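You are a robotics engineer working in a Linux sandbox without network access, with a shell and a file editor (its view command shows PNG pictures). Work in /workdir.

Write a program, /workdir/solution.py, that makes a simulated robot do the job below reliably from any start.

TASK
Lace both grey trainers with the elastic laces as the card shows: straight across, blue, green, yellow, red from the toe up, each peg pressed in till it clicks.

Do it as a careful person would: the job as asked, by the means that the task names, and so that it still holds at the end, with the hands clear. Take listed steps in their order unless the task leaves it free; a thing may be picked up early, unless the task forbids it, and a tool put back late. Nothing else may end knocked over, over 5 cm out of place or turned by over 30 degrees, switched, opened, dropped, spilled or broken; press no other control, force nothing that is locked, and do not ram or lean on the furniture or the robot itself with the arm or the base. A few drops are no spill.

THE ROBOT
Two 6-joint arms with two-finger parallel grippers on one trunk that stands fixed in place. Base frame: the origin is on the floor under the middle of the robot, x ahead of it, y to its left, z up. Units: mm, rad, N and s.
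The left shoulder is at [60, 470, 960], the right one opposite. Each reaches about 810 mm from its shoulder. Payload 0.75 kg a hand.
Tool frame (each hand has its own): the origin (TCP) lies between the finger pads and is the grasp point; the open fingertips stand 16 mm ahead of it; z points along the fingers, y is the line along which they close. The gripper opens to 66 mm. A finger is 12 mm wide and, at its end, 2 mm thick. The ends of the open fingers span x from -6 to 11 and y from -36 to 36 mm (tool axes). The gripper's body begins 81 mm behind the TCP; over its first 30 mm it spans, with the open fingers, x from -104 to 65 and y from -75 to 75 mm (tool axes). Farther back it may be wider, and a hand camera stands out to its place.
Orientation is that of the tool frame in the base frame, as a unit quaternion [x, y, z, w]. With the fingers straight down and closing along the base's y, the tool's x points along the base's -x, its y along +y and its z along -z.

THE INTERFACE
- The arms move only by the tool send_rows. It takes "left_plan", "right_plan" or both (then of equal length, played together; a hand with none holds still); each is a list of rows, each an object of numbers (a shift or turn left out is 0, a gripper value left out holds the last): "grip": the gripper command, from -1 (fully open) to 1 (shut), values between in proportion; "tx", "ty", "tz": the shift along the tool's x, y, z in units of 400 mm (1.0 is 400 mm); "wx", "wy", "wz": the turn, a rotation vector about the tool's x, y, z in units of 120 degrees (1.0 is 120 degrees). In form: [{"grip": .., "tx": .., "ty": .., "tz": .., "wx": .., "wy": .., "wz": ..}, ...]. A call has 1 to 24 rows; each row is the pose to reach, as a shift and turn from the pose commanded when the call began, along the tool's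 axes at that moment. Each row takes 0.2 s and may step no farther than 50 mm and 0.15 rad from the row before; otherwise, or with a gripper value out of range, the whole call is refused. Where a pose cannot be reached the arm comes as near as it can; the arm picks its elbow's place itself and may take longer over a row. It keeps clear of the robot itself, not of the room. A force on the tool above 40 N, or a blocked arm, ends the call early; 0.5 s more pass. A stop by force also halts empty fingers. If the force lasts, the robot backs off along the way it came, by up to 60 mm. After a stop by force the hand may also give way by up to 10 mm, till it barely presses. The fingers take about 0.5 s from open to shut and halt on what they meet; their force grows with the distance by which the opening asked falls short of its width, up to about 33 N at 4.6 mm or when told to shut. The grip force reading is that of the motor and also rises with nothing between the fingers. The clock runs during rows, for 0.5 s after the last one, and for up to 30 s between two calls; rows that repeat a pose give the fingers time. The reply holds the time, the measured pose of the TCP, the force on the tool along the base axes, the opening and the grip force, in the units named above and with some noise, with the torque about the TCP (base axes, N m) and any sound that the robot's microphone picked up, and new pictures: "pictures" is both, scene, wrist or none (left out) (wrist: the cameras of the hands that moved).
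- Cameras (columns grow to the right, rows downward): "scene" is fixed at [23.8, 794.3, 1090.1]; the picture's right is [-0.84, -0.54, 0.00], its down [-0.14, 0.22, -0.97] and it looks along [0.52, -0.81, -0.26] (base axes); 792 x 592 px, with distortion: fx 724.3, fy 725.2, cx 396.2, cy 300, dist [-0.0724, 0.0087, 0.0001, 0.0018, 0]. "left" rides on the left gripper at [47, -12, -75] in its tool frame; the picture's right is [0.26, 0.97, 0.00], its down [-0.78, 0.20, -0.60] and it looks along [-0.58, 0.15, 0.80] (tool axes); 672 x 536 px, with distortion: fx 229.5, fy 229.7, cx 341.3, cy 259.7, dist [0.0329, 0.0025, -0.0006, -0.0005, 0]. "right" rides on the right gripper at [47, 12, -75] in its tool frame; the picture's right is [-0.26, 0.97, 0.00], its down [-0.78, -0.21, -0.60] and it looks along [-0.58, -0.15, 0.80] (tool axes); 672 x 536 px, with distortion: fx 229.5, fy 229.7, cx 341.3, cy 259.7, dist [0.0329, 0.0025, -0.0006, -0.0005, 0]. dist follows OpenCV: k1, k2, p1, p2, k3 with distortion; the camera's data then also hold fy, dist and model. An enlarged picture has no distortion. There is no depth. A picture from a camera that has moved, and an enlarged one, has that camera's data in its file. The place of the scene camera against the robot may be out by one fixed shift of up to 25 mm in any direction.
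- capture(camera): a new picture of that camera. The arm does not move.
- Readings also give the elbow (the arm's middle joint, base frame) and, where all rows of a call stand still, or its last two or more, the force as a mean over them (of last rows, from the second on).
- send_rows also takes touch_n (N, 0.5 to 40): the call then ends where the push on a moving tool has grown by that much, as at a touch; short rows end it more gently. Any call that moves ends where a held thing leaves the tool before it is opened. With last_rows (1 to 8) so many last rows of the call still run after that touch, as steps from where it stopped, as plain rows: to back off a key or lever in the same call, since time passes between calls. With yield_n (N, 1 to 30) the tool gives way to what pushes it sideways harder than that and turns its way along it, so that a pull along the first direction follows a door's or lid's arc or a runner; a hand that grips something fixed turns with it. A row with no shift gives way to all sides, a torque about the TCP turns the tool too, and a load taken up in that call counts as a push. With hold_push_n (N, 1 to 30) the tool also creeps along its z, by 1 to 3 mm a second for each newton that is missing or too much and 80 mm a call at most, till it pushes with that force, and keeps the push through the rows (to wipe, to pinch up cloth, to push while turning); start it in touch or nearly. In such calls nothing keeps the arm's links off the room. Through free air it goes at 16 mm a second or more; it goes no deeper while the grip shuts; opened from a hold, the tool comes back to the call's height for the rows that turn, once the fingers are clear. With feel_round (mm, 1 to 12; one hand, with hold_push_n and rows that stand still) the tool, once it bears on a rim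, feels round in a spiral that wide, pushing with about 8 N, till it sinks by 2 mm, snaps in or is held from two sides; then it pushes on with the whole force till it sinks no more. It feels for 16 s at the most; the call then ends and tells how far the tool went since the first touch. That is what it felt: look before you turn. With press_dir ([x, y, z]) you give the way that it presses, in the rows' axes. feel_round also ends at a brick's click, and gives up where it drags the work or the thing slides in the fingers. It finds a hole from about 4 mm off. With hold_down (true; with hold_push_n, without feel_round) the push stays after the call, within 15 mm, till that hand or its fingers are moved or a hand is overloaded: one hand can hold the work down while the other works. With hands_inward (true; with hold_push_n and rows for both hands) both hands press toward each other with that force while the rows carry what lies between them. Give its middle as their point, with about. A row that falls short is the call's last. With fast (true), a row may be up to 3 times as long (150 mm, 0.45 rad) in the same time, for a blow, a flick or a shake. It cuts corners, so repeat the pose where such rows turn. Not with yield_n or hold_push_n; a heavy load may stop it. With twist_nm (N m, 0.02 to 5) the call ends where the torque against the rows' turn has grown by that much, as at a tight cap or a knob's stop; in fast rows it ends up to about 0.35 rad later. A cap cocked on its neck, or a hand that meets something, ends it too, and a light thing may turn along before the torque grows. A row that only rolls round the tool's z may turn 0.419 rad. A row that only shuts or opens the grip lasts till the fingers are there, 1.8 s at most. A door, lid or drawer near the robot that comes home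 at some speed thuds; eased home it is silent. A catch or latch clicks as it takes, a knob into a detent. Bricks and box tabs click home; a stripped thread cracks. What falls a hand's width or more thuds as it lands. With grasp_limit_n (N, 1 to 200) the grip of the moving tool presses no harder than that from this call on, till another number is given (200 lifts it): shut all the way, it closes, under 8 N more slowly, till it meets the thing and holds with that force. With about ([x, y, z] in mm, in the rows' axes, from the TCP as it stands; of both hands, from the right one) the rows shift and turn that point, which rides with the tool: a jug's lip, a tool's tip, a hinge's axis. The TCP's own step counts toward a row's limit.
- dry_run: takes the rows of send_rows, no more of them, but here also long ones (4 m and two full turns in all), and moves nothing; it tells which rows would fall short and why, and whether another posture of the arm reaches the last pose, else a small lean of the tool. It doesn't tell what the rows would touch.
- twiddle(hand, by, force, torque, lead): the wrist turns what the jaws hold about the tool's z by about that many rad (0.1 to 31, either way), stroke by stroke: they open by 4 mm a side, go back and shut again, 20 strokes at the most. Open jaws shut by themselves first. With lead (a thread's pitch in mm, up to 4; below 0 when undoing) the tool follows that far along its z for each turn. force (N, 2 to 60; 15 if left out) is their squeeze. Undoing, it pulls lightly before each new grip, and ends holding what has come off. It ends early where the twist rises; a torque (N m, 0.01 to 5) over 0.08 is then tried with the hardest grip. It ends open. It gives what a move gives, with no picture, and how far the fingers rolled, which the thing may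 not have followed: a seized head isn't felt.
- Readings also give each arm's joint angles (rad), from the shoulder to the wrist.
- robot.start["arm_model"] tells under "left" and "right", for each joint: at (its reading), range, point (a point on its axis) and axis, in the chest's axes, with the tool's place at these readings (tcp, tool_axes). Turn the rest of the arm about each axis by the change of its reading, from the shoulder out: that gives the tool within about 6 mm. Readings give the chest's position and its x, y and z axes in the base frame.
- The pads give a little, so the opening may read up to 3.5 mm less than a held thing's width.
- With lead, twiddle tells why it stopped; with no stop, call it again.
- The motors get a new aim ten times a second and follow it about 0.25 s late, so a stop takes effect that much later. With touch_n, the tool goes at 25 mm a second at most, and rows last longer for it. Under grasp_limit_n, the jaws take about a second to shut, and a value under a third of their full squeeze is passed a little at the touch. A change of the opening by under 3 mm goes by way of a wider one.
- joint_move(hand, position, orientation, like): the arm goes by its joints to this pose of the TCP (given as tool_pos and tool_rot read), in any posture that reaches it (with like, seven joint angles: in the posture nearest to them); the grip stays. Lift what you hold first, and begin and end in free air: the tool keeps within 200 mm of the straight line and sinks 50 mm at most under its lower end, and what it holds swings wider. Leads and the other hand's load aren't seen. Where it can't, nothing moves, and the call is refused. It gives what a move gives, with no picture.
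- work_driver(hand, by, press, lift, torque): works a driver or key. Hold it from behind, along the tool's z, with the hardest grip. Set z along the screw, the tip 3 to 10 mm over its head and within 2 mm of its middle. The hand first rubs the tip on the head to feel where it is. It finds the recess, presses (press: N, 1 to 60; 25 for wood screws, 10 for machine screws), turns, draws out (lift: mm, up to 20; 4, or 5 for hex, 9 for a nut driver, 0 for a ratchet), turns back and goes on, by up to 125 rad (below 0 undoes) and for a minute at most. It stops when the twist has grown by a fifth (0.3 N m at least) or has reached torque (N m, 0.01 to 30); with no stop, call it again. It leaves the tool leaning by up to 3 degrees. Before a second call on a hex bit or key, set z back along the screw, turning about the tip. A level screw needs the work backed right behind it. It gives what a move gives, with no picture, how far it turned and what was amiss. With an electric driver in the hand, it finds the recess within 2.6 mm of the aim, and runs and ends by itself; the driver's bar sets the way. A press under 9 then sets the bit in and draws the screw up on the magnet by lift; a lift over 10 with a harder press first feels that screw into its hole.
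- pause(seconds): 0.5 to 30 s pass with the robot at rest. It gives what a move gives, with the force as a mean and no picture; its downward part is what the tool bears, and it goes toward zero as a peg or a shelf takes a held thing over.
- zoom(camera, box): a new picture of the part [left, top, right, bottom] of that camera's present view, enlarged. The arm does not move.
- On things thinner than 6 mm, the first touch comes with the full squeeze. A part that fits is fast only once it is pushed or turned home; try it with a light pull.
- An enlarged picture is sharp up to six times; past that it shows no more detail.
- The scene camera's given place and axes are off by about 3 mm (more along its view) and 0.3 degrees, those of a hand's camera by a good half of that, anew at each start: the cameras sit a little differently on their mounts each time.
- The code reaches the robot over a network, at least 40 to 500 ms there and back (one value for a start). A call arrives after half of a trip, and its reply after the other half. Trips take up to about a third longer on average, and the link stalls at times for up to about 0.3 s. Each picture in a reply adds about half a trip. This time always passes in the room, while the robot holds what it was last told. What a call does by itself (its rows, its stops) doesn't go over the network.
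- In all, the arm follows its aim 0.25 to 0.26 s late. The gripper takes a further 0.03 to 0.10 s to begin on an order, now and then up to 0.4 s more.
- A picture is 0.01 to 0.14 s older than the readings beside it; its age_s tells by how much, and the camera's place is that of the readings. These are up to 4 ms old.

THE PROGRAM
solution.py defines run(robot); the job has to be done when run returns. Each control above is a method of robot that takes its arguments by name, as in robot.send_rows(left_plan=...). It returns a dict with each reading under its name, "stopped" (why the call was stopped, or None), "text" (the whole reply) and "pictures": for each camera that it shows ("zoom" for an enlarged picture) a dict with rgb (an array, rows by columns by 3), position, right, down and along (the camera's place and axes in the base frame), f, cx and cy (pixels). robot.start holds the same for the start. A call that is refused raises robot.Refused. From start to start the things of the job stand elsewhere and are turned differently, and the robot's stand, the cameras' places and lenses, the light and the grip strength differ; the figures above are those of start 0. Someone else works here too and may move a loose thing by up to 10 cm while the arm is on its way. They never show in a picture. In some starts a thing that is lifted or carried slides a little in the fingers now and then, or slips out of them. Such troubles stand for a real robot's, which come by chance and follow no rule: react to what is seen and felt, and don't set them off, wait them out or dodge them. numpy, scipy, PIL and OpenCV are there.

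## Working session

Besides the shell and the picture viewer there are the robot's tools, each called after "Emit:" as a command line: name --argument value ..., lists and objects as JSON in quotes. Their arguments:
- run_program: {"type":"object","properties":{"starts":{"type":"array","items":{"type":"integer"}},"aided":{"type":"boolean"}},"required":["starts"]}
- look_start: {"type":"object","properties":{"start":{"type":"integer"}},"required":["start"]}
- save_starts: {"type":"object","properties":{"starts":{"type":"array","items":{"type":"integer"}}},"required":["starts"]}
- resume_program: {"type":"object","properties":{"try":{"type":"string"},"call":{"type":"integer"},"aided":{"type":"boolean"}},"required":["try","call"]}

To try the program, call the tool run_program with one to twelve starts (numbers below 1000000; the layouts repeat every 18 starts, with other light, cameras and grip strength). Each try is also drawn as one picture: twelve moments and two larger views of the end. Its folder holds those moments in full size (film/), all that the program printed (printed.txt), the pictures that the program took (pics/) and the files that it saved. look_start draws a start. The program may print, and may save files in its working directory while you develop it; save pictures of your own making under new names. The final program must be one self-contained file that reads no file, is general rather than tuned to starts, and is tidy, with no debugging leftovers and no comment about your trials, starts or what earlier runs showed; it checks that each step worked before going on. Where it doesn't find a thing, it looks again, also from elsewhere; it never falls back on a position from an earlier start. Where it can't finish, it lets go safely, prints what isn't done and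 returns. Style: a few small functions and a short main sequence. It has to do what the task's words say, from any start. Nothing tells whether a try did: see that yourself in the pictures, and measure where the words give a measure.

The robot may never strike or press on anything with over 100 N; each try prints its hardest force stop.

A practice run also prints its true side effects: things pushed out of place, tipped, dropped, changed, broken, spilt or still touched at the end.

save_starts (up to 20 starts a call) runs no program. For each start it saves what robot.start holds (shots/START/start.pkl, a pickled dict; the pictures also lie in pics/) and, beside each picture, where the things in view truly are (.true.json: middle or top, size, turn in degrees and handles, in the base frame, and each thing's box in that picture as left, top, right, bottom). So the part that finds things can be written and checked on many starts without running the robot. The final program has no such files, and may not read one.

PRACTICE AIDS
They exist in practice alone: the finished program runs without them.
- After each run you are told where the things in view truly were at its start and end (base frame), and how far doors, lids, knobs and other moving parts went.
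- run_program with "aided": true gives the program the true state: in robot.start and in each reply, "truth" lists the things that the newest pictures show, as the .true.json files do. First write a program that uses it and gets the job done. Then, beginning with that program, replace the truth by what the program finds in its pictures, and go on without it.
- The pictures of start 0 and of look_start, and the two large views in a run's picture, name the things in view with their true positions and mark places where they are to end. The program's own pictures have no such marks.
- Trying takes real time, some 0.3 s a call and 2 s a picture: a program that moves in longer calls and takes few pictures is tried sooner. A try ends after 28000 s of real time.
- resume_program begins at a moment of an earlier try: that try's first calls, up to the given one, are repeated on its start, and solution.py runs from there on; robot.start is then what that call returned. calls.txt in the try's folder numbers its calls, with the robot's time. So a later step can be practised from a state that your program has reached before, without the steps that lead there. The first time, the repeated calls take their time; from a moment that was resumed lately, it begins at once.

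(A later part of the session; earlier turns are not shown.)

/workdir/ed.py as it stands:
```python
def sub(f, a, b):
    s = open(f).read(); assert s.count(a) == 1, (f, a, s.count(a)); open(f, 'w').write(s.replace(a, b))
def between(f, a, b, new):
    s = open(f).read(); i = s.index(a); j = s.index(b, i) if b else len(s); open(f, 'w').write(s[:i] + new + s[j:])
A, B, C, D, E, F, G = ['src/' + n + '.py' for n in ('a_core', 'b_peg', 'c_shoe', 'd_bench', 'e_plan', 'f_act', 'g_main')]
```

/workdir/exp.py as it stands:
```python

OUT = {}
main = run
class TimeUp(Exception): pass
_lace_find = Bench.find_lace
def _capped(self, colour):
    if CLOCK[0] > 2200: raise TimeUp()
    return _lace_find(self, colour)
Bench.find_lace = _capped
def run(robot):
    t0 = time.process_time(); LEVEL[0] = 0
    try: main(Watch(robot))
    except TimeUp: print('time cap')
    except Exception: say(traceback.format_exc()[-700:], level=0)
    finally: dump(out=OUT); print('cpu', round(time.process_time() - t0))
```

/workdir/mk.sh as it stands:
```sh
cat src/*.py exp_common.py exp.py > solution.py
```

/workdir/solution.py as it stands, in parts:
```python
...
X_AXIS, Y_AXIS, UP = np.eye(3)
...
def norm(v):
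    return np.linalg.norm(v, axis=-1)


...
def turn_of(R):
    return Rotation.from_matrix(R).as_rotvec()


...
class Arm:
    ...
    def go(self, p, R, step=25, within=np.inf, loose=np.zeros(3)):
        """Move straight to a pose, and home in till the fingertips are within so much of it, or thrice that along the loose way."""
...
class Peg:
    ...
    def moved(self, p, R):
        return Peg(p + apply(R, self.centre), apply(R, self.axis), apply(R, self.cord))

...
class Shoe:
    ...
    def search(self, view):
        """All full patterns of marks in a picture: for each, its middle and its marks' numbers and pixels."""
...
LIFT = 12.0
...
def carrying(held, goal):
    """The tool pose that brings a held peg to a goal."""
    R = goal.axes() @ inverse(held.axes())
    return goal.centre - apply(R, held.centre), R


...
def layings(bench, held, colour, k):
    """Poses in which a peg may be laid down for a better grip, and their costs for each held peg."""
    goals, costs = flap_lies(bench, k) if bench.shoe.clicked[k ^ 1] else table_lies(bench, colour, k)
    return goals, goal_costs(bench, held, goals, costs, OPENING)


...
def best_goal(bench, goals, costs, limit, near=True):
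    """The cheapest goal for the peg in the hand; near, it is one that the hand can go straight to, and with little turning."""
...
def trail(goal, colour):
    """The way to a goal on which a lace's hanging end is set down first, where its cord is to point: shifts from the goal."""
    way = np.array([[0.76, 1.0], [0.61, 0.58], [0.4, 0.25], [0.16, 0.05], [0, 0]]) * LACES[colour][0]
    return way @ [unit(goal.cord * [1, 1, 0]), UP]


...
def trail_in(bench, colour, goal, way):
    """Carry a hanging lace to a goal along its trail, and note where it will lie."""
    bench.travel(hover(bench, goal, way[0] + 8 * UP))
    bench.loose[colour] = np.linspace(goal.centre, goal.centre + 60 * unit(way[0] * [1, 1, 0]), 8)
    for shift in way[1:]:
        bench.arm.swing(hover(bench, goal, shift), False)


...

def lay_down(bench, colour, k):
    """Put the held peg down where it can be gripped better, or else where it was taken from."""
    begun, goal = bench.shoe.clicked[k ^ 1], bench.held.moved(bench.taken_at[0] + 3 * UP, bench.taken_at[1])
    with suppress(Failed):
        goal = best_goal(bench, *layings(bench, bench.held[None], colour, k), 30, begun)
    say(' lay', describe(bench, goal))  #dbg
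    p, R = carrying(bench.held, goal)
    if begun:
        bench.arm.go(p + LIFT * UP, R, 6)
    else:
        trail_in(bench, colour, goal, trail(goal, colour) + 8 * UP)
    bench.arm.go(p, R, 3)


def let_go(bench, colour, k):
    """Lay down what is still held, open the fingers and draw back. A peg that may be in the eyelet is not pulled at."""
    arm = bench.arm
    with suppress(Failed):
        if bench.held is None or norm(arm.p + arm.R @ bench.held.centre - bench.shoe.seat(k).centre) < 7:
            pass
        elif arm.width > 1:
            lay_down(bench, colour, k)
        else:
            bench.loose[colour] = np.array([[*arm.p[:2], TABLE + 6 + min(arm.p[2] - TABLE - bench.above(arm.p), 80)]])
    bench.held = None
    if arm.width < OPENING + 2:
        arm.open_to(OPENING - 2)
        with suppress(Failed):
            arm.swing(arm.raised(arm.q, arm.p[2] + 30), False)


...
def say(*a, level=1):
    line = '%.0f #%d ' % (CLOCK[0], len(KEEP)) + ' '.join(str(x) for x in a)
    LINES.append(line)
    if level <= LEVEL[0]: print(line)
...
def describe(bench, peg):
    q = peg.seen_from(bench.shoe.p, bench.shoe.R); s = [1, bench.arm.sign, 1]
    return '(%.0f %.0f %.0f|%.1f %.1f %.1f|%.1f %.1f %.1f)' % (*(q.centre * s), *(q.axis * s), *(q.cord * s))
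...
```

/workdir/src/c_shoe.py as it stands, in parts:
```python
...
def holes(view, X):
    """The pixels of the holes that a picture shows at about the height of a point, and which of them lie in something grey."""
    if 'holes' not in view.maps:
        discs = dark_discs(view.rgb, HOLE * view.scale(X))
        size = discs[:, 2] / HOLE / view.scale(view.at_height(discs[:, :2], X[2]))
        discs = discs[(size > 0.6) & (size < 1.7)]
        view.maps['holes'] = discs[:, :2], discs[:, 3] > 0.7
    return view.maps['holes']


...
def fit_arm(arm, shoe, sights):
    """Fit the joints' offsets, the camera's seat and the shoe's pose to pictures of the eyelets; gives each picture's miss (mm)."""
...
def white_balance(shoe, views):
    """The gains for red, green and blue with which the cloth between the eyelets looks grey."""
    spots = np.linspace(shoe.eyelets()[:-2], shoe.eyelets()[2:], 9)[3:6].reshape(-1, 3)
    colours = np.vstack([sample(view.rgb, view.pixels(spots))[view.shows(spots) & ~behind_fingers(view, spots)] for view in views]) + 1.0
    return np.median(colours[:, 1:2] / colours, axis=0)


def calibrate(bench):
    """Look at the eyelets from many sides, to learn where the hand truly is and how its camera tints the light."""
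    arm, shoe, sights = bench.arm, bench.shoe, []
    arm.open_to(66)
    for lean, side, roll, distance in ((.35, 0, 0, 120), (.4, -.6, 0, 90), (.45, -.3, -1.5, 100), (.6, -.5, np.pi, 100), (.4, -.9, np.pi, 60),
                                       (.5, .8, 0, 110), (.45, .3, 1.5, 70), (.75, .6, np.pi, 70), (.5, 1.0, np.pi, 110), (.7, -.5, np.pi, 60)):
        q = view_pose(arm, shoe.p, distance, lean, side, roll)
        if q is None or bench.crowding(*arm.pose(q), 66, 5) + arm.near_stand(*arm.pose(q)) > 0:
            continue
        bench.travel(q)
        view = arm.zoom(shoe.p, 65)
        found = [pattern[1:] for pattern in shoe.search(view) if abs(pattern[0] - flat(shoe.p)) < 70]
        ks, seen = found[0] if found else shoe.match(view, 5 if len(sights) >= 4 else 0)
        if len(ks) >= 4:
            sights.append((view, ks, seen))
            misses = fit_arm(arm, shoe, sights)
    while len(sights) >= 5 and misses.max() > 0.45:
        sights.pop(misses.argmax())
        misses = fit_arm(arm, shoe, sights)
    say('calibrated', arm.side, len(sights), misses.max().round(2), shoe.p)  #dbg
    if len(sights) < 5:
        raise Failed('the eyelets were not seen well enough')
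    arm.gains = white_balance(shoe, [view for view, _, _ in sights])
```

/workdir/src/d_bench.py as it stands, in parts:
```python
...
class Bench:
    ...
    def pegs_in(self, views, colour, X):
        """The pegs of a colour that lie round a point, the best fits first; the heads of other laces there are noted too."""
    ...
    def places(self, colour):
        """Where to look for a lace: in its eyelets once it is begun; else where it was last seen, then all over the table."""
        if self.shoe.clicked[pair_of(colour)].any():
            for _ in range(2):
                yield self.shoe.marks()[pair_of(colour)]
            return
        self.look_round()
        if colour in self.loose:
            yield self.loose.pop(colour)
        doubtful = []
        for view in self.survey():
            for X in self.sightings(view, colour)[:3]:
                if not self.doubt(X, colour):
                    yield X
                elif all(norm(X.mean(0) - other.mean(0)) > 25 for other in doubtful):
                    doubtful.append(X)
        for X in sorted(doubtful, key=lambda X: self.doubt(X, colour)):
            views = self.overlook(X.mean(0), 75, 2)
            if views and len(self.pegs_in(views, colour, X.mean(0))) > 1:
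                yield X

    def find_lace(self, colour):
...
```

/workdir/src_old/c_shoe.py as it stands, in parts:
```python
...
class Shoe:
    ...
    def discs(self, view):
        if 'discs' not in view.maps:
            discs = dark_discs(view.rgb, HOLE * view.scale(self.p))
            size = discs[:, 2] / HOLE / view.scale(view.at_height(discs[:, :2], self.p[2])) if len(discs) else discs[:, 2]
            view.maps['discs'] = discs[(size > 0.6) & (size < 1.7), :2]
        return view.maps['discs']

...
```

```bash
cd /workdir && cat > p4.py <<'E'
from ed import *
sub(C, "        view.maps['holes'] = discs[:, :2], discs[:, 3] > 0.7\n", """        blueness = discs[:, 3] * view.gains[2] / view.gains[0]
        view.maps['holes'] = discs[:, :2], blueness > max(0.7, 0.75 * np.percentile(np.r_[blueness, 0], 80))
""")
sub(C, "            misses = fit_arm(arm, shoe, sights)\n    while", "            misses = fit_arm(arm, shoe, sights)\n            arm.gains = white_balance(shoe, [view for view, _, _ in sights])\n    while")
sub(C, "seen well enough')\n    arm.gains = white_balance(shoe, [view for view, _, _ in sights])\n", "seen well enough')\n")
sub(D, """            if views and len(self.pegs_in(views, colour, X.mean(0))) > 1:
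                yield X
""", """            pegs = views and self.pegs_in(views, colour, X.mean(0))
            if pegs:
                yield np.array([peg.centre for peg in pegs])
""")
E
python3 p4.py; awk '$1>=1450 && $1<=1740' runs/029_start21/log.txt | grep -v "plan\|shoe \[" | cut -c1-260; grep -n -B8 -A3 "STOP" runs/029_start18/log.txt | cut -c1-200
```

```text
1454 #193  see red ['(-37 -31 14|-0.2 0.3 -0.9|0.8 0.6 0.1)', '(6 19 8|-0.9 0.3 -0.3|-0.3 -0.9 0.0)'] 2
1454 #193   seated 6 True [ 0.8 -0.3 -0.1] 5.0
1454 #193  take 7 cord roll -82 slant 78 flip 0 lean 13 left
1461 #194   track [-0.4  0.3 -0.2] 9
1475 #194   at [-1.5  2.7 -0.2] 5 width 1.6
1476 #194  lay (-36 31 16|-0.8 -0.5 -0.2|0.5 -0.8 0.1)
1495 #197  see red ['(-36 -31 13|-0.1 0.3 -0.9|0.8 0.6 0.1)', '(3 24 13|-0.6 0.0 -0.8|-0.4 -0.9 0.3)'] 3
1495 #197   seated 6 True [0.5 0.3 0.1] 3.0
1495 #197  take 7 True roll -100 slant 55 flip 0 lean 21 left
1502 #198   track [-0.2  0.6 -0.1] 9
1513 #198   at [ 1.6  1.9 -0.7] 5 width 10.3
1519 #199   held [ 7.4 -0.4 18.8] was [ 1.4 14.9] [28. 55. 18.] 9 10.7 
1519 #199   seat 7 [19.  0.] 0.3
1528 #199   press 0 [[-0.4 -0.5 9.6] 4 [3.9 -0.9 5.6]] [-3.  3.  4.] False
1528 #200   held [ 5.3 -0.3 18.8] was [ 7.4 18.8] [41. 28.  4.] 3 10.7 
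1528 #200   stall [ 1.2 -2.2 -3.7]
1528 #200  FAILED the peg stands in the eyelet without a click
1540 #202  see red ['(-33 34 16|-0.4 -0.4 -0.8|0.3 -0.9 0.3)', '(-36 -31 14|-0.2 0.3 -0.9|0.7 0.7 0.1)'] 3
1540 #202   seated 6 True [ 0.8  0.1 -0.2] 4.0
1540 #202   seated 7 False [ 1.6 -2.7 -4.8] 16.0
1540 #202  tamp 7 0.2 0.0 [ 1.6 -2.7 -4.8]
1557 #202   press 5 [[0.0 0.0 9.7] 5 [0.0 0.0 4.6] [0.0 0.0 3.7] [0.0 0.0 3.6] [0.0 0.0 2.6]] [0. 0. 9.] False
1565 #204  see red ['(-36 -31 14|-0.2 0.4 -0.9|0.6 0.7 0.2)', '(-31 33 16|-0.5 -0.4 -0.8|0.3 -0.9 0.2)'] 3
1565 #204   seated 6 True [ 0.6 -0.  -0.3] 3.0
1565 #204   seated 7 False [ 2.1 -4.3 -4. ] 24.0
1565 #204  tamp 7 0.4 0.0 [ 2.1 -4.3 -4. ]
1582 #204   press 0 [[0.0 0.0 9.5] 5 [0.0 0.0 4.8]] [0. 0. 3.] False
1591 #206  see red ['(-31 33 15|-0.4 -0.3 -0.8|0.3 -0.9 0.2)', '(-36 -31 14|-0.2 0.3 -0.9|0.7 0.7 0.1)'] 2
1591 #206   seated 6 True [ 0.7  0.1 -0.1] 3.0
1591 #206   seated 7 False [ 1.9 -4.6 -3.5] 20.0
1591 #206  tamp 7 0.3 0.0 [ 1.9 -4.6 -3.5]
1606 #206   press 2 [[0.0 0.0 9.8] 5 [0.0 0.0 5.5] [0.0 0.0 5.5] [0.0 0.0 4.9]] [ 0.  0. 10.] False
1614 #208  see red ['(-36 -32 13|-0.2 0.3 -0.9|0.7 0.7 0.1)', '(-28 32 16|-0.7 -0.2 -0.7|0.2 -1.0 0.0)'] 2
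1614 #208   seated 6 True [ 0.3 -0.  -0.1] 3.0
1614 #208  take 7 True roll -50 slant 15 flip 1 lean 33 left
1621 #209   track [-0.1  0.1  0.1] 8
1634 #209   at [-3.3 -3.5 -6.3]
1634 #209  FAILED something is in the way of a finger
1646 #211  see red ['(-27 32 17|-0.7 -0.2 -0.7|0.2 -1.0 0.0)', '(-36 -31 14|-0.2 0.3 -0.9|0.7 0.7 0.1)'] 2
1646 #211   seated 6 True [ 1.1 -0.  -0.6] 4.0
1646 #211  take 7 True roll -60 slant 45 flip 0 lean 21 left
1653 #212   track [-0.3  0.6 -0.1] 10
1660 #212   at [-0.4  0.   1.3] 2 width 10.3
1664 #213   held [ 4.7 -0.2 14.3] was [ 3.4 13. ] [56. 45.  6.] 4 10.3 
1664 #213   seat 7 [38.  0.] 0.3
1674 #213   press 0 [[-0.4 -3.7 11.0] 5 [0.5 -4.5 7.3]] [-4.  6. 12.] False
1674 #214   held [ 4.3 -0.2 14.8] was [ 4.7 14.3] [60. 56.  6.] 3 10.3 
1674 #214   stall [ 5.6 -1.8 -7.2]
1677 #215   held [ 4.2 -0.2 15.1] was [ 4.3 14.8] [60. 60.  1.] 3 10.3 
1677 #215   seat 7 [38.  0.] 1.3
1692 #215   press 14 [[-0.4 -0.5 9.7] 5 [1.1 -2.6 6.5] [1.7 -3.3 6.6] [2.0 -2.8 6.5] [2.0 -2.7 6.5] [2.3 -2.9 6.0] [2.3 -3.2 6.1] [2.5 -3.3 5.8]] [-3.  3. 21.] False
1692 #216   held [ 4.  -0.2 15.6] was [ 4.2 15.1] [61. 60. 11.] 2 10.3 
1692 #216   stall [ 4.4 -2.7 -6.7]
1694 #217   held [ 3.9 -0.2 16.1] was [ 4.  15.6] [60. 61.  0.] 2 10.3 
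1694 #217   seat 7 [29.  0.] -1.0
1709 #217   press 14 [[0.2 -1.2 10.1] 5 [-0.4 -2.7 5.8] [-0.1 -3.9 5.7] [0.0 -4.0 5.5] [0.4 -3.4 5.6] [0.8 -3.4 5.2] [1.2 -3.3 5.0] [2.2 -3.6 4.5]] [-3.  2. 22.] False
1709 #218   held [ 3.8 -0.1 16.4] was [ 3.9 16.1] [65. 60.  1.] 2 10.3 
1709 #218   stall [ 3.  -4.7 -4.9]
1712 #219   held [ 3.8 -0.1 16.8] was [ 3.8 16.4] [65. 65.  0.] 2 10.3 
1712 #219   seat 7 [29.  0.] 2.2
1723 #219   press 8 [[0.0 0.2 10.1] 4 [1.6 -2.3 4.6] [2.0 -1.1 4.1] [1.9 -1.1 2.4] [2.1 -1.0 0.5] [2.3 -1.0 -2.5]] [-2.  5. 14.] True
1740 #222  see red ['(-36 31 13|-0.2 -0.3 -1.0|0.5 -0.8 0.1)', '(-35 -33 12|-0.2 0.4 -0.9|0.7 0.7 0.1)'] 3
1740 #222   seated 6 True [1.2 0.6 0.7] 6.0
1740 #222   seated 7 True [ 0.5 -0.8 -0. ] 11.0
1740 #222 LACE right red 1
284-1036 #141   plan 5 4.8 14.8 roll -100 slant 135 flip 0 lean 45
285-1036 #141   plan 11 7.4 8.7 roll -96 slant 150 flip 1 lean 30
286-1036 #141  take 4 False roll -100 slant 135 flip 0 lean 45 right
287-1040 #142   track [0.2 0.1 0.5] 12
288-1045 #142   at [-0.1 -0.3  0.3] 0 width 10.0
289-1046 #143   held [ 1.9  0.  12.9] was [ 3.7 13.5] [142. 135.   3.] 1 10.0 
290-1046 #143   no goal 37.1 30 [ 0.5  1.1  1.   0.8  0.8 -1.5]
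291-1046 #143  lay (37 74 -67|-0.0 0.1 1.0|-0.6 -0.8 0.1)
292:1054 #143 STOP ['stopped in row 5 (right hand): the force on the tool passed its limit at 40 N (the readings are from after the stop); the commanded pose is now the me'] [ 0.5  0.9  1.1  0.9  0.8 
293-1070 #145  see yellow ['(-9 52 -18|-1.0 -0.2 0.2|0.3 -0.6 0.7)'] 2
294-1077 #147   shoe [[0, 4, 6], [0, 1, 2, 3, 4, 5, 6]] [-1.6  0.3] -0.1 [0.4 0.2 0.1 0.  0.4 0.8 0.3 0.2 0.  0.3]
295-1077 #147  see yellow ['(-8 52 -18|-1.0 -0.2 0.2|0.3 -0.6 0.7)', '(22 10 7|-0.4 -0.7 0.6|-0.8 0.6 0.2)'] 3
--
355-1284 #171   seated 4 True [0.4 0.1 0.2] 3.0
356-1284 #171   plan 0 11.3 0.7 roll -110 slant 65 flip 0 lean 24
357-1284 #171   plan 5 2.1 0.7 roll -80 slant 115 flip 0 lean 59
358-1284 #171  take 5 False roll -80 slant 115 flip 0 lean 59 right
359-1291 #172   track [-0.   0.1 -0.1] 9
360-1299 #172   at [ 0.6 -0.5 -1.5] 4 width 10.8
361-1300 #173   held [ 3.9 -0.1 15.4] was [ 3.  15.3] [118. 115.   1.] 1 10.8 
362-1300 #173  lay (-11 -28 13|-0.9 0.3 -0.4|0.2 1.0 0.1)
363:1302 #173 STOP ['stopped in row 8 (right hand): the held thing left the tool; the commanded pose is now the measured one'] [ 1.1  1.   0.9 -1.2  1.1 -1.8]
364-1314 #175   shoe [[0, 2, 3, 4, 5, 6, 7], [0, 2, 4, 5, 6, 7]] [-0.5 -0.2] 0.4 [0.3 0.2 0.6 0.4 0.2 0.5 0.3 0.3 0.8 0.6 0.3 0.2 0.2]
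365-1314 #175  see yellow ['(-11 30 9|-0.3 -0.2 -0.9|-0.1 -1.0 0.2)', '(-2 -33 7|-0.7 -0.3 -0.6|-0.3 0.9 -0.0)'] 2
366-1314 #175   seated 4 True [0.2 0.1 0.3] 2.0
```

```bash
cd /workdir && cat > p5.py <<'E'
from ed import *
between(F, "def lay_down(", "def let_go", '''def lay_down(bench, colour, k):
    """Put the held peg down where it can be gripped better, or else where it was taken from."""
    arm, begun, goal = bench.arm, bench.shoe.clicked[k ^ 1], bench.held.moved(bench.taken_at[0] + 3 * UP, bench.taken_at[1])
    with suppress(Failed):
        goal = best_goal(bench, *layings(bench, bench.held[None], colour, k), 30, begun)
    say(' lay', describe(bench, goal))  #dbg
    p, R = carrying(bench.held, goal)
    if begun or norm(p - arm.p) < 20 and norm(turn_of(R @ arm.R.T)) < 0.1:
        arm.go(p + LIFT * UP, R, 6)
    else:
        trail_in(bench, colour, goal, trail(goal, colour) + 8 * UP)
    arm.go(p, R, 3)


''')
sub('exp.py','2200','2700')
E
python3 p5.py; sh mk.sh; python3 -c "import ast;ast.parse(open('solution.py').read())"; python3 - <<'E'
import re,glob,numpy as np
H=[];A=[]
for f in glob.glob('/workdir/runs/029_start*/log.txt'):
    for l in open(f):
        m=re.search(r'press \d+ \[\[(\S+) (\S+) (\S+)\] (\d)',l)
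        if m: H.append([float(x) for x in m.groups()])
        m=re.search(r' at \[([^\]]*)\] (\d) width (\S+)',l)
        if m: A.append([float(x) for x in m.group(1).split()]+[float(m.group(2)),float(m.group(3))])
H=np.array(H);A=np.array(A)
print(len(H),np.percentile(np.hypot(H[:,0],H[:,1]),[50,75,90,95,99]),np.bincount(H[:,3].astype(int)))
print(len(A),np.percentile(np.linalg.norm(A[:,:3],axis=1),[50,75,90,95,99]),np.bincount(A[:,3].astype(int)))
print(A[np.linalg.norm(A[:,:3],axis=1)>3])
E
```

```text
212 [0.4472136  0.58309519 0.82278159 1.23295226 3.7203748 ] [26 56 44 21 19 46]
311 [ 1.1045361   1.36014705  1.97230829  3.10642448 13.66891829] [164  59  34  11  11  32]
[[ -3.8  -2.8  -3.3   5.    0.1]
 [  2.7  -1.7  -1.8   5.    0. ]
 [ -0.6   2.9  -1.8   5.   10.7]
 [ -2.3   0.4  -1.9   5.   10.3]
 [  0.5   0.7  -5.2   5.   10.7]
 [  0.3   2.9  -3.4   5.    0. ]
 [  2.6  -1.   -1.4   5.   10.6]
 [ -1.9  -2.7  -2.1   5.   10.7]
 [  1.    1.1  -3.7   5.   10.5]
 [ -0.7  -0.1 -15.2   5.    0. ]
 [  0.   -0.7 -14.6   5.    0. ]
 [ -0.9  -0.8 -14.7   5.    0. ]
 [ -0.4   0.7 -13.9   5.    0. ]
 [ -0.2   2.  -11.2   5.    2.2]
 [  0.7  -0.7  -9.2   5.    0.1]
 [  0.7   1.5  -7.8   5.   10.6]
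 [  2.2  -0.8  -2.4   5.   10.5]
 [ -1.5   2.7  -0.2   5.    1.6]]
```

Emit:
run_program --starts '[52,53,45,48,36,42,39,44,46,50,41,51]'

```text
start 52: the program ran to its end; ended at 1692 s after 1239 calls; force stops 0; side effects: none; picture: runs/030_start52/film.png
truly, at the start (base frame, mm): blue elastic lace middle [361.0, 312.0, 745.0]; blue lace peg middle [390.0, 313.0, 746.0], turned 173.0 degrees; blue lace peg middle [335.0, 321.0, 746.0], turned -13.0 degrees; blue elastic lace middle [370.0, -194.0, 744.0]; blue lace peg middle [342.0, -187.0, 746.0], turned -2.0 degrees; blue lace peg middle [398.0, -194.0, 746.0], turned 171.0 degrees; green elastic lace middle [532.0, 178.0, 743.0]; green lace peg middle [511.0, 200.0, 746.0], turned -41.0 degrees; green lace peg middle [557.0, 161.0, 746.0], turned 138.0 degrees; green elastic lace middle [291.0, -254.0, 744.0]; green lace peg middle [301.0, -226.0, 746.0], turned -109.0 degrees; green lace peg middle [294.0, -284.0, 746.0], turned 95.0 degrees; yellow elastic lace middle [300.0, 256.0, 745.0]; yellow lace peg middle [307.0, 287.0, 746.0], turned -105.0 degrees; yellow lace peg middle [282.0, 230.0, 746.0], turned 57.0 degrees; yellow elastic lace middle [406.0, -264.0, 758.0]
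truly, at the end (base frame, mm): blue elastic lace middle [463.0, 38.0, 816.0]; blue lace peg middle [458.0, 64.0, 814.0], turned -86.0 degrees; blue lace peg middle [458.0, 13.0, 815.0], turned 79.0 degrees; blue elastic lace middle [453.0, -135.0, 819.0]; blue lace peg middle [458.0, -160.0, 814.0], turned 113.0 degrees; blue lace peg middle [457.0, -109.0, 814.0], turned -104.0 degrees; green elastic lace middle [436.0, 38.0, 824.0]; green lace peg middle [433.0, 11.0, 819.0], turned 57.0 degrees; green lace peg middle [433.0, 66.0, 819.0], turned -106.0 degrees; green elastic lace middle [430.0, -135.0, 827.0]; green lace peg middle [433.0, -163.0, 819.0], turned 98.0 degrees; green lace peg middle [432.0, -107.0, 819.0], turned -97.0 degrees; yellow elastic lace middle [415.0, 39.0, 831.0]; yellow lace peg middle [408.0, 10.0, 823.0], turned 69.0 degrees; yellow lace peg middle [408.0, 68.0, 823.0], turned -83.0 degrees; yellow elastic lace middle [409.0, -135.0, 833.0]
cpu 107

start 53: the program ran to its end; ended at 2017 s after 1125 calls; force stops 0; side effects: none; picture: runs/030_start53/film.png
truly, at the start (base frame, mm): blue elastic lace middle [632.0, 264.0, 745.0]; blue lace peg middle [656.0, 279.0, 746.0], turned -136.0 degrees; blue lace peg middle [611.0, 245.0, 746.0], turned 31.0 degrees; blue elastic lace middle [538.0, -335.0, 748.0]; blue lace peg middle [544.0, -363.0, 746.0], turned 95.0 degrees; blue lace peg middle [541.0, -307.0, 746.0], turned -88.0 degrees; green elastic lace middle [510.0, 199.0, 756.0]; green lace peg middle [480.0, 204.0, 758.0], turned -5.0 degrees; green lace peg middle [537.0, 205.0, 746.0], turned -169.0 degrees; green elastic lace middle [325.0, -201.0, 747.0]; green lace peg middle [324.0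, -171.0, 746.0], turned -84.0 degrees; green lace peg middle [337.0, -229.0, 746.0], turned 112.0 degrees; yellow elastic lace middle [376.0, 305.0, 745.0]; yellow lace peg middle [390.0, 334.0, 746.0], turned -116.0 degrees; yellow lace peg middle [353.0, 284.0, 746.0], turned 43.0 degrees; yellow elastic lace middle [456.0, -242.0, 760.0]
truly, at the end (base frame, mm): blue elastic lace middle [505.0, 89.0, 817.0]; blue lace peg middle [508.0, 115.0, 814.0], turned -98.0 degrees; blue lace peg middle [507.0, 64.0, 814.0], turned 89.0 degrees; blue elastic lace middle [488.0, -100.0, 814.0]; blue lace peg middle [486.0, -74.0, 814.0], turned -81.0 degrees; blue lace peg middle [487.0, -125.0, 814.0], turned 99.0 degrees; green elastic lace middle [489.0, 90.0, 824.0]; green lace peg middle [482.0, 62.0, 819.0], turned 79.0 degrees; green lace peg middle [483.0, 118.0, 819.0], turned -62.0 degrees; green elastic lace middle [458.0, -101.0, 826.0]; green lace peg middle [461.0, -73.0, 819.0], turned -95.0 degrees; green lace peg middle [462.0, -128.0, 819.0], turned 114.0 degrees; yellow elastic lace middle [461.0, 90.0, 833.0]; yellow lace peg middle [459.0, 120.0, 824.0], turned -92.0 degrees; yellow lace peg middle [457.0, 62.0, 823.0], turned 77.0 degrees; yellow elastic lace middle [437.0, -101.0, 833.0]
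cpu 95

start 45: the program ran to its end; ended at 1503 s after 946 calls; force stops 0; side effects: none; picture: runs/030_start45/film.png
truly, at the start (base frame, mm): blue elastic lace middle [326.0, 342.0, 746.0]; blue lace peg middle [348.0, 360.0, 750.0], turned -144.0 degrees; blue lace peg middle [306.0, 323.0, 750.0], turned 46.0 degrees; blue elastic lace middle [310.0, -228.0, 745.0]; blue lace peg middle [323.0, -252.0, 746.0], turned 115.0 degrees; blue lace peg middle [306.0, -200.0, 746.0], turned -78.0 degrees; green elastic lace middle [487.0, 291.0, 743.0]; green lace peg middle [504.0, 316.0, 746.0], turned -133.0 degrees; green lace peg middle [465.0, 270.0, 746.0], turned 53.0 degrees; green elastic lace middle [238.0, -230.0, 743.0]; green lace peg middle [208.0, -223.0, 746.0], turned -23.0 degrees; green lace peg middle [267.0, -240.0, 746.0], turned 171.0 degrees; yellow elastic lace middle [592.0, 270.0, 746.0]; yellow lace peg middle [576.0, 298.0, 746.0], turned -60.0 degrees; yellow lace peg middle [596.0, 239.0, 746.0], turned 99.0 degrees; yellow elastic lace middle [378.0, -240.0, 760.0]
truly, at the end (base frame, mm): blue elastic lace middle [454.0, 86.0, 818.0]; blue lace peg middle [459.0, 112.0, 814.0], turned -105.0 degrees; blue lace peg middle [457.0, 60.0, 814.0], turned 91.0 degrees; blue elastic lace middle [464.0, -99.0, 814.0]; blue lace peg middle [466.0, -73.0, 814.0], turned -95.0 degrees; blue lace peg middle [463.0, -124.0, 814.0], turned 89.0 degrees; green elastic lace middle [435.0, 87.0, 827.0]; green lace peg middle [434.0, 115.0, 819.0], turned -86.0 degrees; green lace peg middle [432.0, 60.0, 819.0], turned 88.0 degrees; green elastic lace middle [443.0, -98.0, 826.0]; green lace peg middle [441.0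, -70.0, 818.0], turned -84.0 degrees; green lace peg middle [438.0, -125.0, 819.0], turned 87.0 degrees; yellow elastic lace middle [410.0, 88.0, 833.0]; yellow lace peg middle [409.0, 117.0, 823.0], turned -83.0 degrees; yellow lace peg middle [407.0, 59.0, 824.0], turned 93.0 degrees; yellow elastic lace middle [412.0, -96.0, 832.0]
cpu 79

start 48: the program ran to its end; ended at 1678 s after 1202 calls; force stops 0; side effects: none; picture: runs/030_start48/film.png
truly, at the start (base frame, mm): blue elastic lace middle [416.0, 437.0, 746.0]; blue lace peg middle [432.0, 414.0, 746.0], turned 132.0 degrees; blue lace peg middle [395.0, 456.0, 746.0], turned -50.0 degrees; blue elastic lace middle [424.0, -26.0, 746.0]; blue lace peg middle [450.0, -38.0, 746.0], turned 165.0 degrees; blue lace peg middle [397.0, -19.0, 746.0], turned -26.0 degrees; green elastic lace middle [469.0, 486.0, 744.0]; green lace peg middle [439.0, 482.0, 746.0], turned 13.0 degrees; green lace peg middle [496.0, 500.0, 746.0], turned -157.0 degrees; green elastic lace middle [351.0, -74.0, 746.0]; green lace peg middle [329.0, -95.0, 746.0], turned 34.0 degrees; green lace peg middle [378.0, -59.0, 746.0], turned -143.0 degrees; yellow elastic lace middle [333.0, 386.0, 752.0]; yellow lace peg middle [353.0, 409.0, 746.0], turned -128.0 degrees; yellow lace peg middle [322.0, 357.0, 746.0], turned 65.0 degrees; yellow elastic lace middle [447.0, -122.0, 759.0]
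truly, at the end (base frame, mm): blue elastic lace middle [492.0, 186.0, 818.0]; blue lace peg middle [494.0, 160.0, 814.0], turned 93.0 degrees; blue lace peg middle [494.0, 211.0, 814.0], turned -94.0 degrees; blue elastic lace middle [560.0, 34.0, 816.0]; blue lace peg middle [555.0, 7.0, 814.0], turned 97.0 degrees; blue lace peg middle [555.0, 58.0, 814.0], turned -49.0 degrees; green lace peg middle [469.0, 158.0, 819.0], turned 102.0 degrees; green elastic lace middle [536.0, 32.0, 825.0]; green lace peg middle [530.0, 60.0, 819.0], turned -80.0 degrees; green lace peg middle [530.0, 5.0, 819.0], turned 78.0 degrees; yellow elastic lace middle [446.0, 185.0, 834.0]; yellow lace peg middle [445.0, 156.0, 823.0], turned 89.0 degrees; yellow lace peg middle [445.0, 215.0, 825.0], turned -90.0 degrees; yellow elastic lace middle [512.0, 33.0, 831.0]; yellow lace peg middle [506.0, 62.0, 824.0], turned -72.0 degrees; yellow lace peg middle [505.0, 4.0, 824.0], turned 82.0 degrees
cpu 98

start 36: the program ran to its end; ended at 2167 s after 1369 calls; force stops 0; side effects: none; picture: runs/030_start36/film.png
truly, at the start (base frame, mm): blue elastic lace middle [446.0, 368.0, 744.0]; blue lace peg middle [440.0, 340.0, 746.0], turned 69.0 degrees; blue lace peg middle [458.0, 393.0, 746.0], turned -107.0 degrees; blue elastic lace middle [472.0, -139.0, 747.0]; blue lace peg middle [496.0, -154.0, 746.0], turned 150.0 degrees; blue lace peg middle [445.0, -137.0, 746.0], turned -9.0 degrees; green elastic lace middle [496.0, 265.0, 756.0]; green lace peg middle [512.0, 291.0, 758.0], turned -127.0 degrees; green lace peg middle [473.0, 245.0, 758.0], turned 46.0 degrees; green elastic lace middle [407.0, -194.0, 744.0]; green lace peg middle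 [419.0, -221.0, 746.0], turned 113.0 degrees; green lace peg middle [411.0, -164.0, 746.0], turned -96.0 degrees; yellow elastic lace middle [385.0, 328.0, 748.0]; yellow lace peg middle [378.0, 360.0, 746.0], turned -65.0 degrees; yellow lace peg middle [396.0, 298.0, 746.0], turned 99.0 degrees; yellow elastic lace middle [554.0, -94.0, 746.0]
truly, at the end (base frame, mm): blue elastic lace middle [553.0, 143.0, 816.0]; blue lace peg middle [553.0, 168.0, 814.0], turned -105.0 degrees; blue lace peg middle [554.0, 117.0, 814.0], turned 79.0 degrees; blue elastic lace middle [535.0, -17.0, 819.0]; blue lace peg middle [544.0, -43.0, 814.0], turned 127.0 degrees; blue lace peg middle [538.0, 8.0, 814.0], turned -127.0 degrees; green elastic lace middle [533.0, 142.0, 825.0]; green lace peg middle [528.0, 170.0, 819.0], turned -94.0 degrees; green lace peg middle [529.0, 115.0, 819.0], turned 69.0 degrees; green elastic lace middle [519.0, -20.0, 826.0]; green lace peg middle [513.0, 7.0, 819.0], turned -62.0 degrees; green lace peg middle [520.0, -48.0, 819.0], turned 107.0 degrees; yellow elastic lace middle [506.0, 142.0, 833.0]; yellow lace peg middle [505.0, 113.0, 823.0], turned 84.0 degrees; yellow lace peg middle [504.0, 171.0, 824.0], turned -91.0 degrees; yellow elastic lace middle [494.0, -23.0, 833.0]
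cpu 113

start 42: the program ran to its end; ended at 1753 s after 1116 calls; force stops 0; side effects: none; picture: runs/030_start42/film.png
truly, at the start (base frame, mm): blue elastic lace middle [450.0, 370.0, 745.0]; blue lace peg middle [437.0, 395.0, 746.0], turned -78.0 degrees; blue lace peg middle [460.0, 343.0, 746.0], turned 124.0 degrees; blue elastic lace middle [533.0, -342.0, 745.0]; blue lace peg middle [538.0, -370.0, 746.0], turned 112.0 degrees; blue lace peg middle [524.0, -316.0, 746.0], turned -82.0 degrees; green elastic lace middle [640.0, 261.0, 744.0]; green lace peg middle [669.0, 251.0, 746.0], turned 159.0 degrees; green lace peg middle [618.0, 281.0, 746.0], turned -41.0 degrees; green elastic lace middle [402.0, -205.0, 746.0]; green lace peg middle [408.0, -174.0, 746.0], turned -108.0 degrees; green lace peg middle [388.0, -233.0, 746.0], turned 74.0 degrees; yellow elastic lace middle [392.0, 272.0, 746.0]; yellow lace peg middle [423.0, 282.0, 746.0], turned -169.0 degrees; yellow lace peg middle [360.0, 270.0, 746.0], turned 11.0 degrees; yellow elastic lace middle [492.0, -225.0, 762.0]
truly, at the end (base frame, mm): blue elastic lace middle [556.0, -80.0, 818.0]; blue lace peg middle [560.0, -53.0, 814.0], turned -96.0 degrees; blue lace peg middle [561.0, -105.0, 814.0], turned 119.0 degrees; green elastic lace middle [533.0, 86.0, 827.0]; green lace peg middle [530.0, 114.0, 819.0], turned -93.0 degrees; green lace peg middle [530.0, 59.0, 819.0], turned 78.0 degrees; green elastic lace middle [535.0, -80.0, 827.0]; green lace peg middle [535.0, -52.0, 819.0], turned -80.0 degrees; green lace peg middle [536.0, -107.0, 819.0], turned 106.0 degrees; yellow elastic lace middle [510.0, 87.0, 832.0]; yellow lace peg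 middle [506.0, 116.0, 823.0], turned -90.0 degrees; yellow lace peg middle [505.0, 58.0, 823.0], turned 74.0 degrees; yellow elastic lace middle [511.0, -80.0, 833.0]; yellow lace peg middle [512.0, -109.0, 823.0], turned 96.0 degrees; yellow lace peg middle [511.0, -51.0, 823.0], turned -87.0 degrees; red elastic lace middle [478.0, 87.0, 838.0]
cpu 97

start 39: the program ran to its end; ended at 2135 s after 1173 calls; force stops 0; side effects: none; picture: runs/030_start39/film.png
truly, at the start (base frame, mm): blue elastic lace middle [569.0, 336.0, 744.0]; blue lace peg middle [594.0, 323.0, 746.0], turned 149.0 degrees; blue lace peg middle [553.0, 358.0, 746.0], turned -49.0 degrees; blue elastic lace middle [233.0, -134.0, 745.0]; blue lace peg middle [233.0, -106.0, 746.0], turned -84.0 degrees; blue lace peg middle [244.0, -160.0, 746.0], turned 108.0 degrees; green elastic lace middle [437.0, 338.0, 759.0]; green lace peg middle [461.0, 357.0, 758.0], turned -146.0 degrees; green lace peg middle [408.0, 328.0, 758.0], turned 21.0 degrees; green elastic lace middle [474.0, -283.0, 744.0]; green lace peg middle [472.0, -252.0, 746.0], turned -99.0 degrees; green lace peg middle [471.0, -313.0, 746.0], turned 95.0 degrees; yellow elastic lace middle [272.0, 305.0, 744.0]; yellow lace peg middle [246.0, 325.0, 746.0], turned -35.0 degrees; yellow lace peg middle [302.0, 296.0, 746.0], turned 160.0 degrees; yellow elastic lace middle [399.0, -183.0, 759.0]
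truly, at the end (base frame, mm): blue elastic lace middle [452.0, 144.0, 815.0]; blue lace peg middle [454.0, 170.0, 814.0], turned -95.0 degrees; blue lace peg middle [454.0, 119.0, 814.0], turned 89.0 degrees; blue elastic lace middle [466.0, -35.0, 816.0]; blue lace peg middle [461.0, -62.0, 814.0], turned 95.0 degrees; blue lace peg middle [461.0, -10.0, 814.0], turned -53.0 degrees; green elastic lace middle [427.0, 145.0, 827.0]; green lace peg middle [428.0, 172.0, 819.0], turned -84.0 degrees; green lace peg middle [429.0, 117.0, 818.0], turned 105.0 degrees; green elastic lace middle [433.0, -36.0, 827.0]; green lace peg middle [436.0, -8.0, 819.0], turned -94.0 degrees; green lace peg middle [435.0, -64.0, 819.0], turned 102.0 degrees; yellow elastic lace middle [407.0, 144.0, 833.0]; yellow lace peg middle [404.0, 116.0, 823.0], turned 79.0 degrees; yellow lace peg middle [404.0, 173.0, 824.0], turned -94.0 degrees; yellow elastic lace middle [411.0, -36.0, 833.0]
cpu 92

start 44: the program ran to its end; ended at 1588 s after 1129 calls; force stops 0; side effects: none; picture: runs/030_start44/film.png
truly, at the start (base frame, mm): blue elastic lace middle [301.0, 318.0, 746.0]; blue lace peg middle [325.0, 332.0, 746.0], turned -145.0 degrees; blue lace peg middle [282.0, 298.0, 746.0], turned 39.0 degrees; blue elastic lace middle [362.0, -215.0, 743.0]; blue lace peg middle [387.0, -228.0, 746.0], turned 145.0 degrees; blue lace peg middle [340.0, -198.0, 746.0], turned -27.0 degrees; green elastic lace middle [636.0, 339.0, 744.0]; green lace peg middle [642.0, 369.0, 746.0], turned -94.0 degrees; green lace peg middle [641.0, 309.0, 746.0], turned 94.0 degrees; green elastic lace middle [363.0, -189.0, 746.0]; green lace peg middle [353.0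, -217.0, 746.0], turned 66.0 degrees; green lace peg middle [383.0, -165.0, 746.0], turned -124.0 degrees; yellow elastic lace middle [332.0, 323.0, 746.0]; yellow lace peg middle [314.0, 296.0, 746.0], turned 61.0 degrees; yellow lace peg middle [339.0, 354.0, 746.0], turned -105.0 degrees; yellow elastic lace middle [449.0, -233.0, 759.0]
truly, at the end (base frame, mm): blue elastic lace middle [530.0, 86.0, 814.0]; blue lace peg middle [530.0, 60.0, 814.0], turned 80.0 degrees; blue lace peg middle [528.0, 112.0, 813.0], turned -99.0 degrees; blue elastic lace middle [524.0, -100.0, 818.0]; blue lace peg middle [527.0, -74.0, 814.0], turned -85.0 degrees; blue lace peg middle [527.0, -125.0, 814.0], turned 112.0 degrees; green elastic lace middle [504.0, 85.0, 827.0]; green lace peg middle [505.0, 58.0, 819.0], turned 93.0 degrees; green lace peg middle [503.0, 113.0, 819.0], turned -90.0 degrees; green elastic lace middle [497.0, -100.0, 826.0]; green lace peg middle [501.0, -72.0, 819.0], turned -94.0 degrees; green lace peg middle [502.0, -127.0, 819.0], turned 117.0 degrees; yellow elastic lace middle [485.0, 84.0, 830.0]; yellow lace peg middle [481.0, 56.0, 823.0], turned 64.0 degrees; yellow lace peg middle [478.0, 113.0, 824.0], turned -89.0 degrees; yellow elastic lace middle [475.0, -100.0, 833.0]
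cpu 96

start 46: the program ran to its end; ended at 1508 s after 982 calls; force stops 0; side effects: none; picture: runs/030_start46/film.png
truly, at the start (base frame, mm): blue elastic lace middle [629.0, 247.0, 744.0]; blue lace peg middle [606.0, 231.0, 746.0], turned 27.0 degrees; blue lace peg middle [656.0, 256.0, 746.0], turned -155.0 degrees; blue elastic lace middle [383.0, -330.0, 746.0]; blue lace peg middle [376.0, -358.0, 746.0], turned 84.0 degrees; blue lace peg middle [383.0, -302.0, 746.0], turned -99.0 degrees; green elastic lace middle [463.0, 315.0, 752.0]; green lace peg middle [434.0, 323.0, 746.0], turned -22.0 degrees; green lace peg middle [487.0, 298.0, 758.0], turned 149.0 degrees; green elastic lace middle [344.0, -206.0, 744.0]; green lace peg middle [344.0, -176.0, 746.0], turned -94.0 degrees; green lace peg middle [335.0, -236.0, 746.0], turned 82.0 degrees; yellow elastic lace middle [321.0, 291.0, 744.0]; yellow lace peg middle [297.0, 270.0, 746.0], turned 44.0 degrees; yellow lace peg middle [337.0, 318.0, 746.0], turned -124.0 degrees; yellow elastic lace middle [428.0, -221.0, 758.0]
truly, at the end (base frame, mm): blue elastic lace middle [499.0, 87.0, 816.0]; blue lace peg middle [495.0, 113.0, 814.0], turned -89.0 degrees; blue lace peg middle [493.0, 62.0, 814.0], turned 74.0 degrees; blue elastic lace middle [528.0, -102.0, 817.0]; blue lace peg middle [529.0, -127.0, 814.0], turned 89.0 degrees; blue lace peg middle [531.0, -76.0, 814.0], turned -98.0 degrees; green elastic lace middle [472.0, 88.0, 826.0]; green lace peg middle [469.0, 116.0, 819.0], turned -93.0 degrees; green lace peg middle [468.0, 61.0, 818.0], turned 78.0 degrees; green elastic lace middle [511.0, -101.0, 826.0]; green lace peg middle [507.0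, -73.0, 820.0], turned -90.0 degrees; green lace peg middle [504.0, -128.0, 819.0], turned 67.0 degrees; yellow elastic lace middle [447.0, 89.0, 833.0]; yellow lace peg middle [444.0, 60.0, 823.0], turned 77.0 degrees; yellow lace peg middle [445.0, 118.0, 824.0], turned -96.0 degrees; yellow elastic lace middle [480.0, -99.0, 833.0]
cpu 79

start 50: the program ran to its end; ended at 1401 s after 1045 calls; force stops 0; side effects: none; picture: runs/030_start50/film.png
truly, at the start (base frame, mm): blue elastic lace middle [587.0, 244.0, 746.0]; blue lace peg middle [582.0, 271.0, 746.0], turned -72.0 degrees; blue lace peg middle [600.0, 218.0, 746.0], turned 107.0 degrees; blue elastic lace middle [384.0, -135.0, 746.0]; blue lace peg middle [357.0, -143.0, 746.0], turned 12.0 degrees; blue lace peg middle [411.0, -141.0, 746.0], turned 173.0 degrees; green elastic lace middle [481.0, 286.0, 758.0]; green lace peg middle [488.0, 313.0, 747.0], turned -112.0 degrees; green lace peg middle [468.0, 259.0, 758.0], turned 74.0 degrees; green elastic lace middle [348.0, -204.0, 744.0]; green lace peg middle [347.0, -173.0, 746.0], turned -93.0 degrees; green lace peg middle [338.0, -233.0, 746.0], turned 77.0 degrees; yellow elastic lace middle [273.0, 286.0, 746.0]; yellow lace peg middle [242.0, 288.0, 739.0], turned 2.0 degrees; yellow lace peg middle [304.0, 293.0, 746.0], turned -171.0 degrees; yellow elastic lace middle [458.0, -224.0, 761.0]
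truly, at the end (base frame, mm): blue elastic lace middle [543.0, 95.0, 817.0]; blue lace peg middle [547.0, 69.0, 814.0], turned 96.0 degrees; blue lace peg middle [544.0, 121.0, 814.0], turned -91.0 degrees; blue elastic lace middle [510.0, -86.0, 814.0]; blue lace peg middle [509.0, -60.0, 814.0], turned -96.0 degrees; blue lace peg middle [508.0, -112.0, 814.0], turned 83.0 degrees; green elastic lace middle [525.0, 94.0, 825.0]; green lace peg middle [519.0, 122.0, 819.0], turned -81.0 degrees; green lace peg middle [522.0, 66.0, 819.0], turned 81.0 degrees; green elastic lace middle [487.0, -86.0, 826.0]; green lace peg middle [484.0, -58.0, 819.0], turned -79.0 degrees; green lace peg middle [483.0, -114.0, 819.0], turned 89.0 degrees; yellow elastic lace middle [502.0, 92.0, 830.0]; yellow lace peg middle [498.0, 64.0, 824.0], turned 60.0 degrees; yellow lace peg middle [494.0, 121.0, 823.0], turned -88.0 degrees; yellow elastic lace middle [463.0, -85.0, 832.0]
cpu 89

start 41: the program ran to its end; ended at 1493 s after 1109 calls; force stops 0; side effects: none; picture: runs/030_start41/film.png
truly, at the start (base frame, mm): blue elastic lace middle [375.0, 465.0, 748.0]; blue lace peg middle [379.0, 493.0, 746.0], turned -109.0 degrees; blue lace peg middle [363.0, 439.0, 746.0], turned 75.0 degrees; blue elastic lace middle [281.0, -186.0, 744.0]; blue lace peg middle [256.0, -173.0, 746.0], turned -18.0 degrees; blue lace peg middle [308.0, -194.0, 746.0], turned 152.0 degrees; green elastic lace middle [432.0, 370.0, 756.0]; green lace peg middle [410.0, 390.0, 758.0], turned -40.0 degrees; green lace peg middle [441.0, 342.0, 758.0], turned 107.0 degrees; green elastic lace middle [443.0, -59.0, 744.0]; green lace peg middle [471.0,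 -71.0, 746.0], turned 161.0 degrees; green lace peg middle [413.0, -60.0, 746.0], turned -1.0 degrees; yellow elastic lace middle [287.0, 381.0, 744.0]; yellow lace peg middle [255.0, 387.0, 746.0], turned -4.0 degrees; yellow lace peg middle [319.0, 382.0, 746.0], turned 173.0 degrees; yellow elastic lace middle [357.0, -101.0, 756.0]
truly, at the end (base frame, mm): blue elastic lace middle [456.0, 190.0, 816.0]; blue lace peg middle [458.0, 216.0, 814.0], turned -98.0 degrees; blue lace peg middle [458.0, 165.0, 814.0], turned 89.0 degrees; blue elastic lace middle [464.0, 18.0, 816.0]; blue lace peg middle [459.0, -8.0, 814.0], turned 90.0 degrees; blue lace peg middle [458.0, 43.0, 814.0], turned -73.0 degrees; green elastic lace middle [437.0, 191.0, 826.0]; green lace peg middle [433.0, 218.0, 819.0], turned -89.0 degrees; green lace peg middle [433.0, 163.0, 819.0], turned 78.0 degrees; green elastic lace middle [438.0, 17.0, 825.0]; green lace peg middle [434.0, -11.0, 819.0], turned 99.0 degrees; green lace peg middle [433.0, 45.0, 820.0], turned -63.0 degrees; yellow elastic lace middle [416.0, 190.0, 830.0]; yellow lace peg middle [409.0, 220.0, 824.0], turned -76.0 degrees; yellow lace peg middle [408.0, 162.0, 823.0], turned 65.0 degrees; yellow elastic lace middle [415.0, 17.0, 830.0]
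cpu 98

start 51: the program ran to its end; ended at 1421 s after 980 calls; force stops 0; side effects: none; picture: runs/030_start51/film.png
truly, at the start (base frame, mm): blue elastic lace middle [447.0, 184.0, 757.0]; blue lace peg middle [426.0, 203.0, 758.0], turned -34.0 degrees; blue lace peg middle [472.0, 171.0, 758.0], turned 147.0 degrees; blue elastic lace middle [377.0, -337.0, 759.0]; blue lace peg middle [404.0, -330.0, 758.0], turned -176.0 degrees; blue lace peg middle [349.0, -336.0, 758.0], turned 6.0 degrees; green elastic lace middle [495.0, 295.0, 746.0]; green lace peg middle [515.0, 318.0, 746.0], turned -135.0 degrees; green lace peg middle [467.0, 281.0, 746.0], turned 32.0 degrees; green elastic lace middle [298.0, -278.0, 743.0]; green lace peg middle [320.0, -257.0, 746.0], turned -141.0 degrees; green lace peg middle [270.0, -290.0, 746.0], turned 28.0 degrees; yellow elastic lace middle [289.0, 216.0, 743.0]; yellow lace peg middle [283.0, 185.0, 746.0], turned 78.0 degrees; yellow lace peg middle [307.0, 242.0, 746.0], turned -125.0 degrees; yellow elastic lace middle [398.0, -283.0, 758.0]
truly, at the end (base frame, mm): blue elastic lace middle [459.0, 41.0, 815.0]; blue lace peg middle [458.0, 15.0, 814.0], turned 75.0 degrees; blue lace peg middle [459.0, 66.0, 814.0], turned -104.0 degrees; blue elastic lace middle [457.0, -139.0, 815.0]; blue lace peg middle [457.0, -113.0, 814.0], turned -91.0 degrees; blue lace peg middle [458.0, -164.0, 814.0], turned 90.0 degrees; green elastic lace middle [435.0, 41.0, 827.0]; green lace peg middle [434.0, 69.0, 820.0], turned -101.0 degrees; green lace peg middle [432.0, 14.0, 819.0], turned 74.0 degrees; green elastic lace middle [427.0, -140.0, 825.0]; green lace peg middle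 [432.0, -111.0, 819.0], turned -95.0 degrees; green lace peg middle [432.0, -167.0, 819.0], turned 122.0 degrees; yellow elastic lace middle [415.0, 42.0, 830.0]; yellow lace peg middle [409.0, 71.0, 823.0], turned -79.0 degrees; yellow lace peg middle [408.0, 13.0, 823.0], turned 70.0 degrees; yellow elastic lace middle [406.0, -139.0, 833.0]
cpu 81
```

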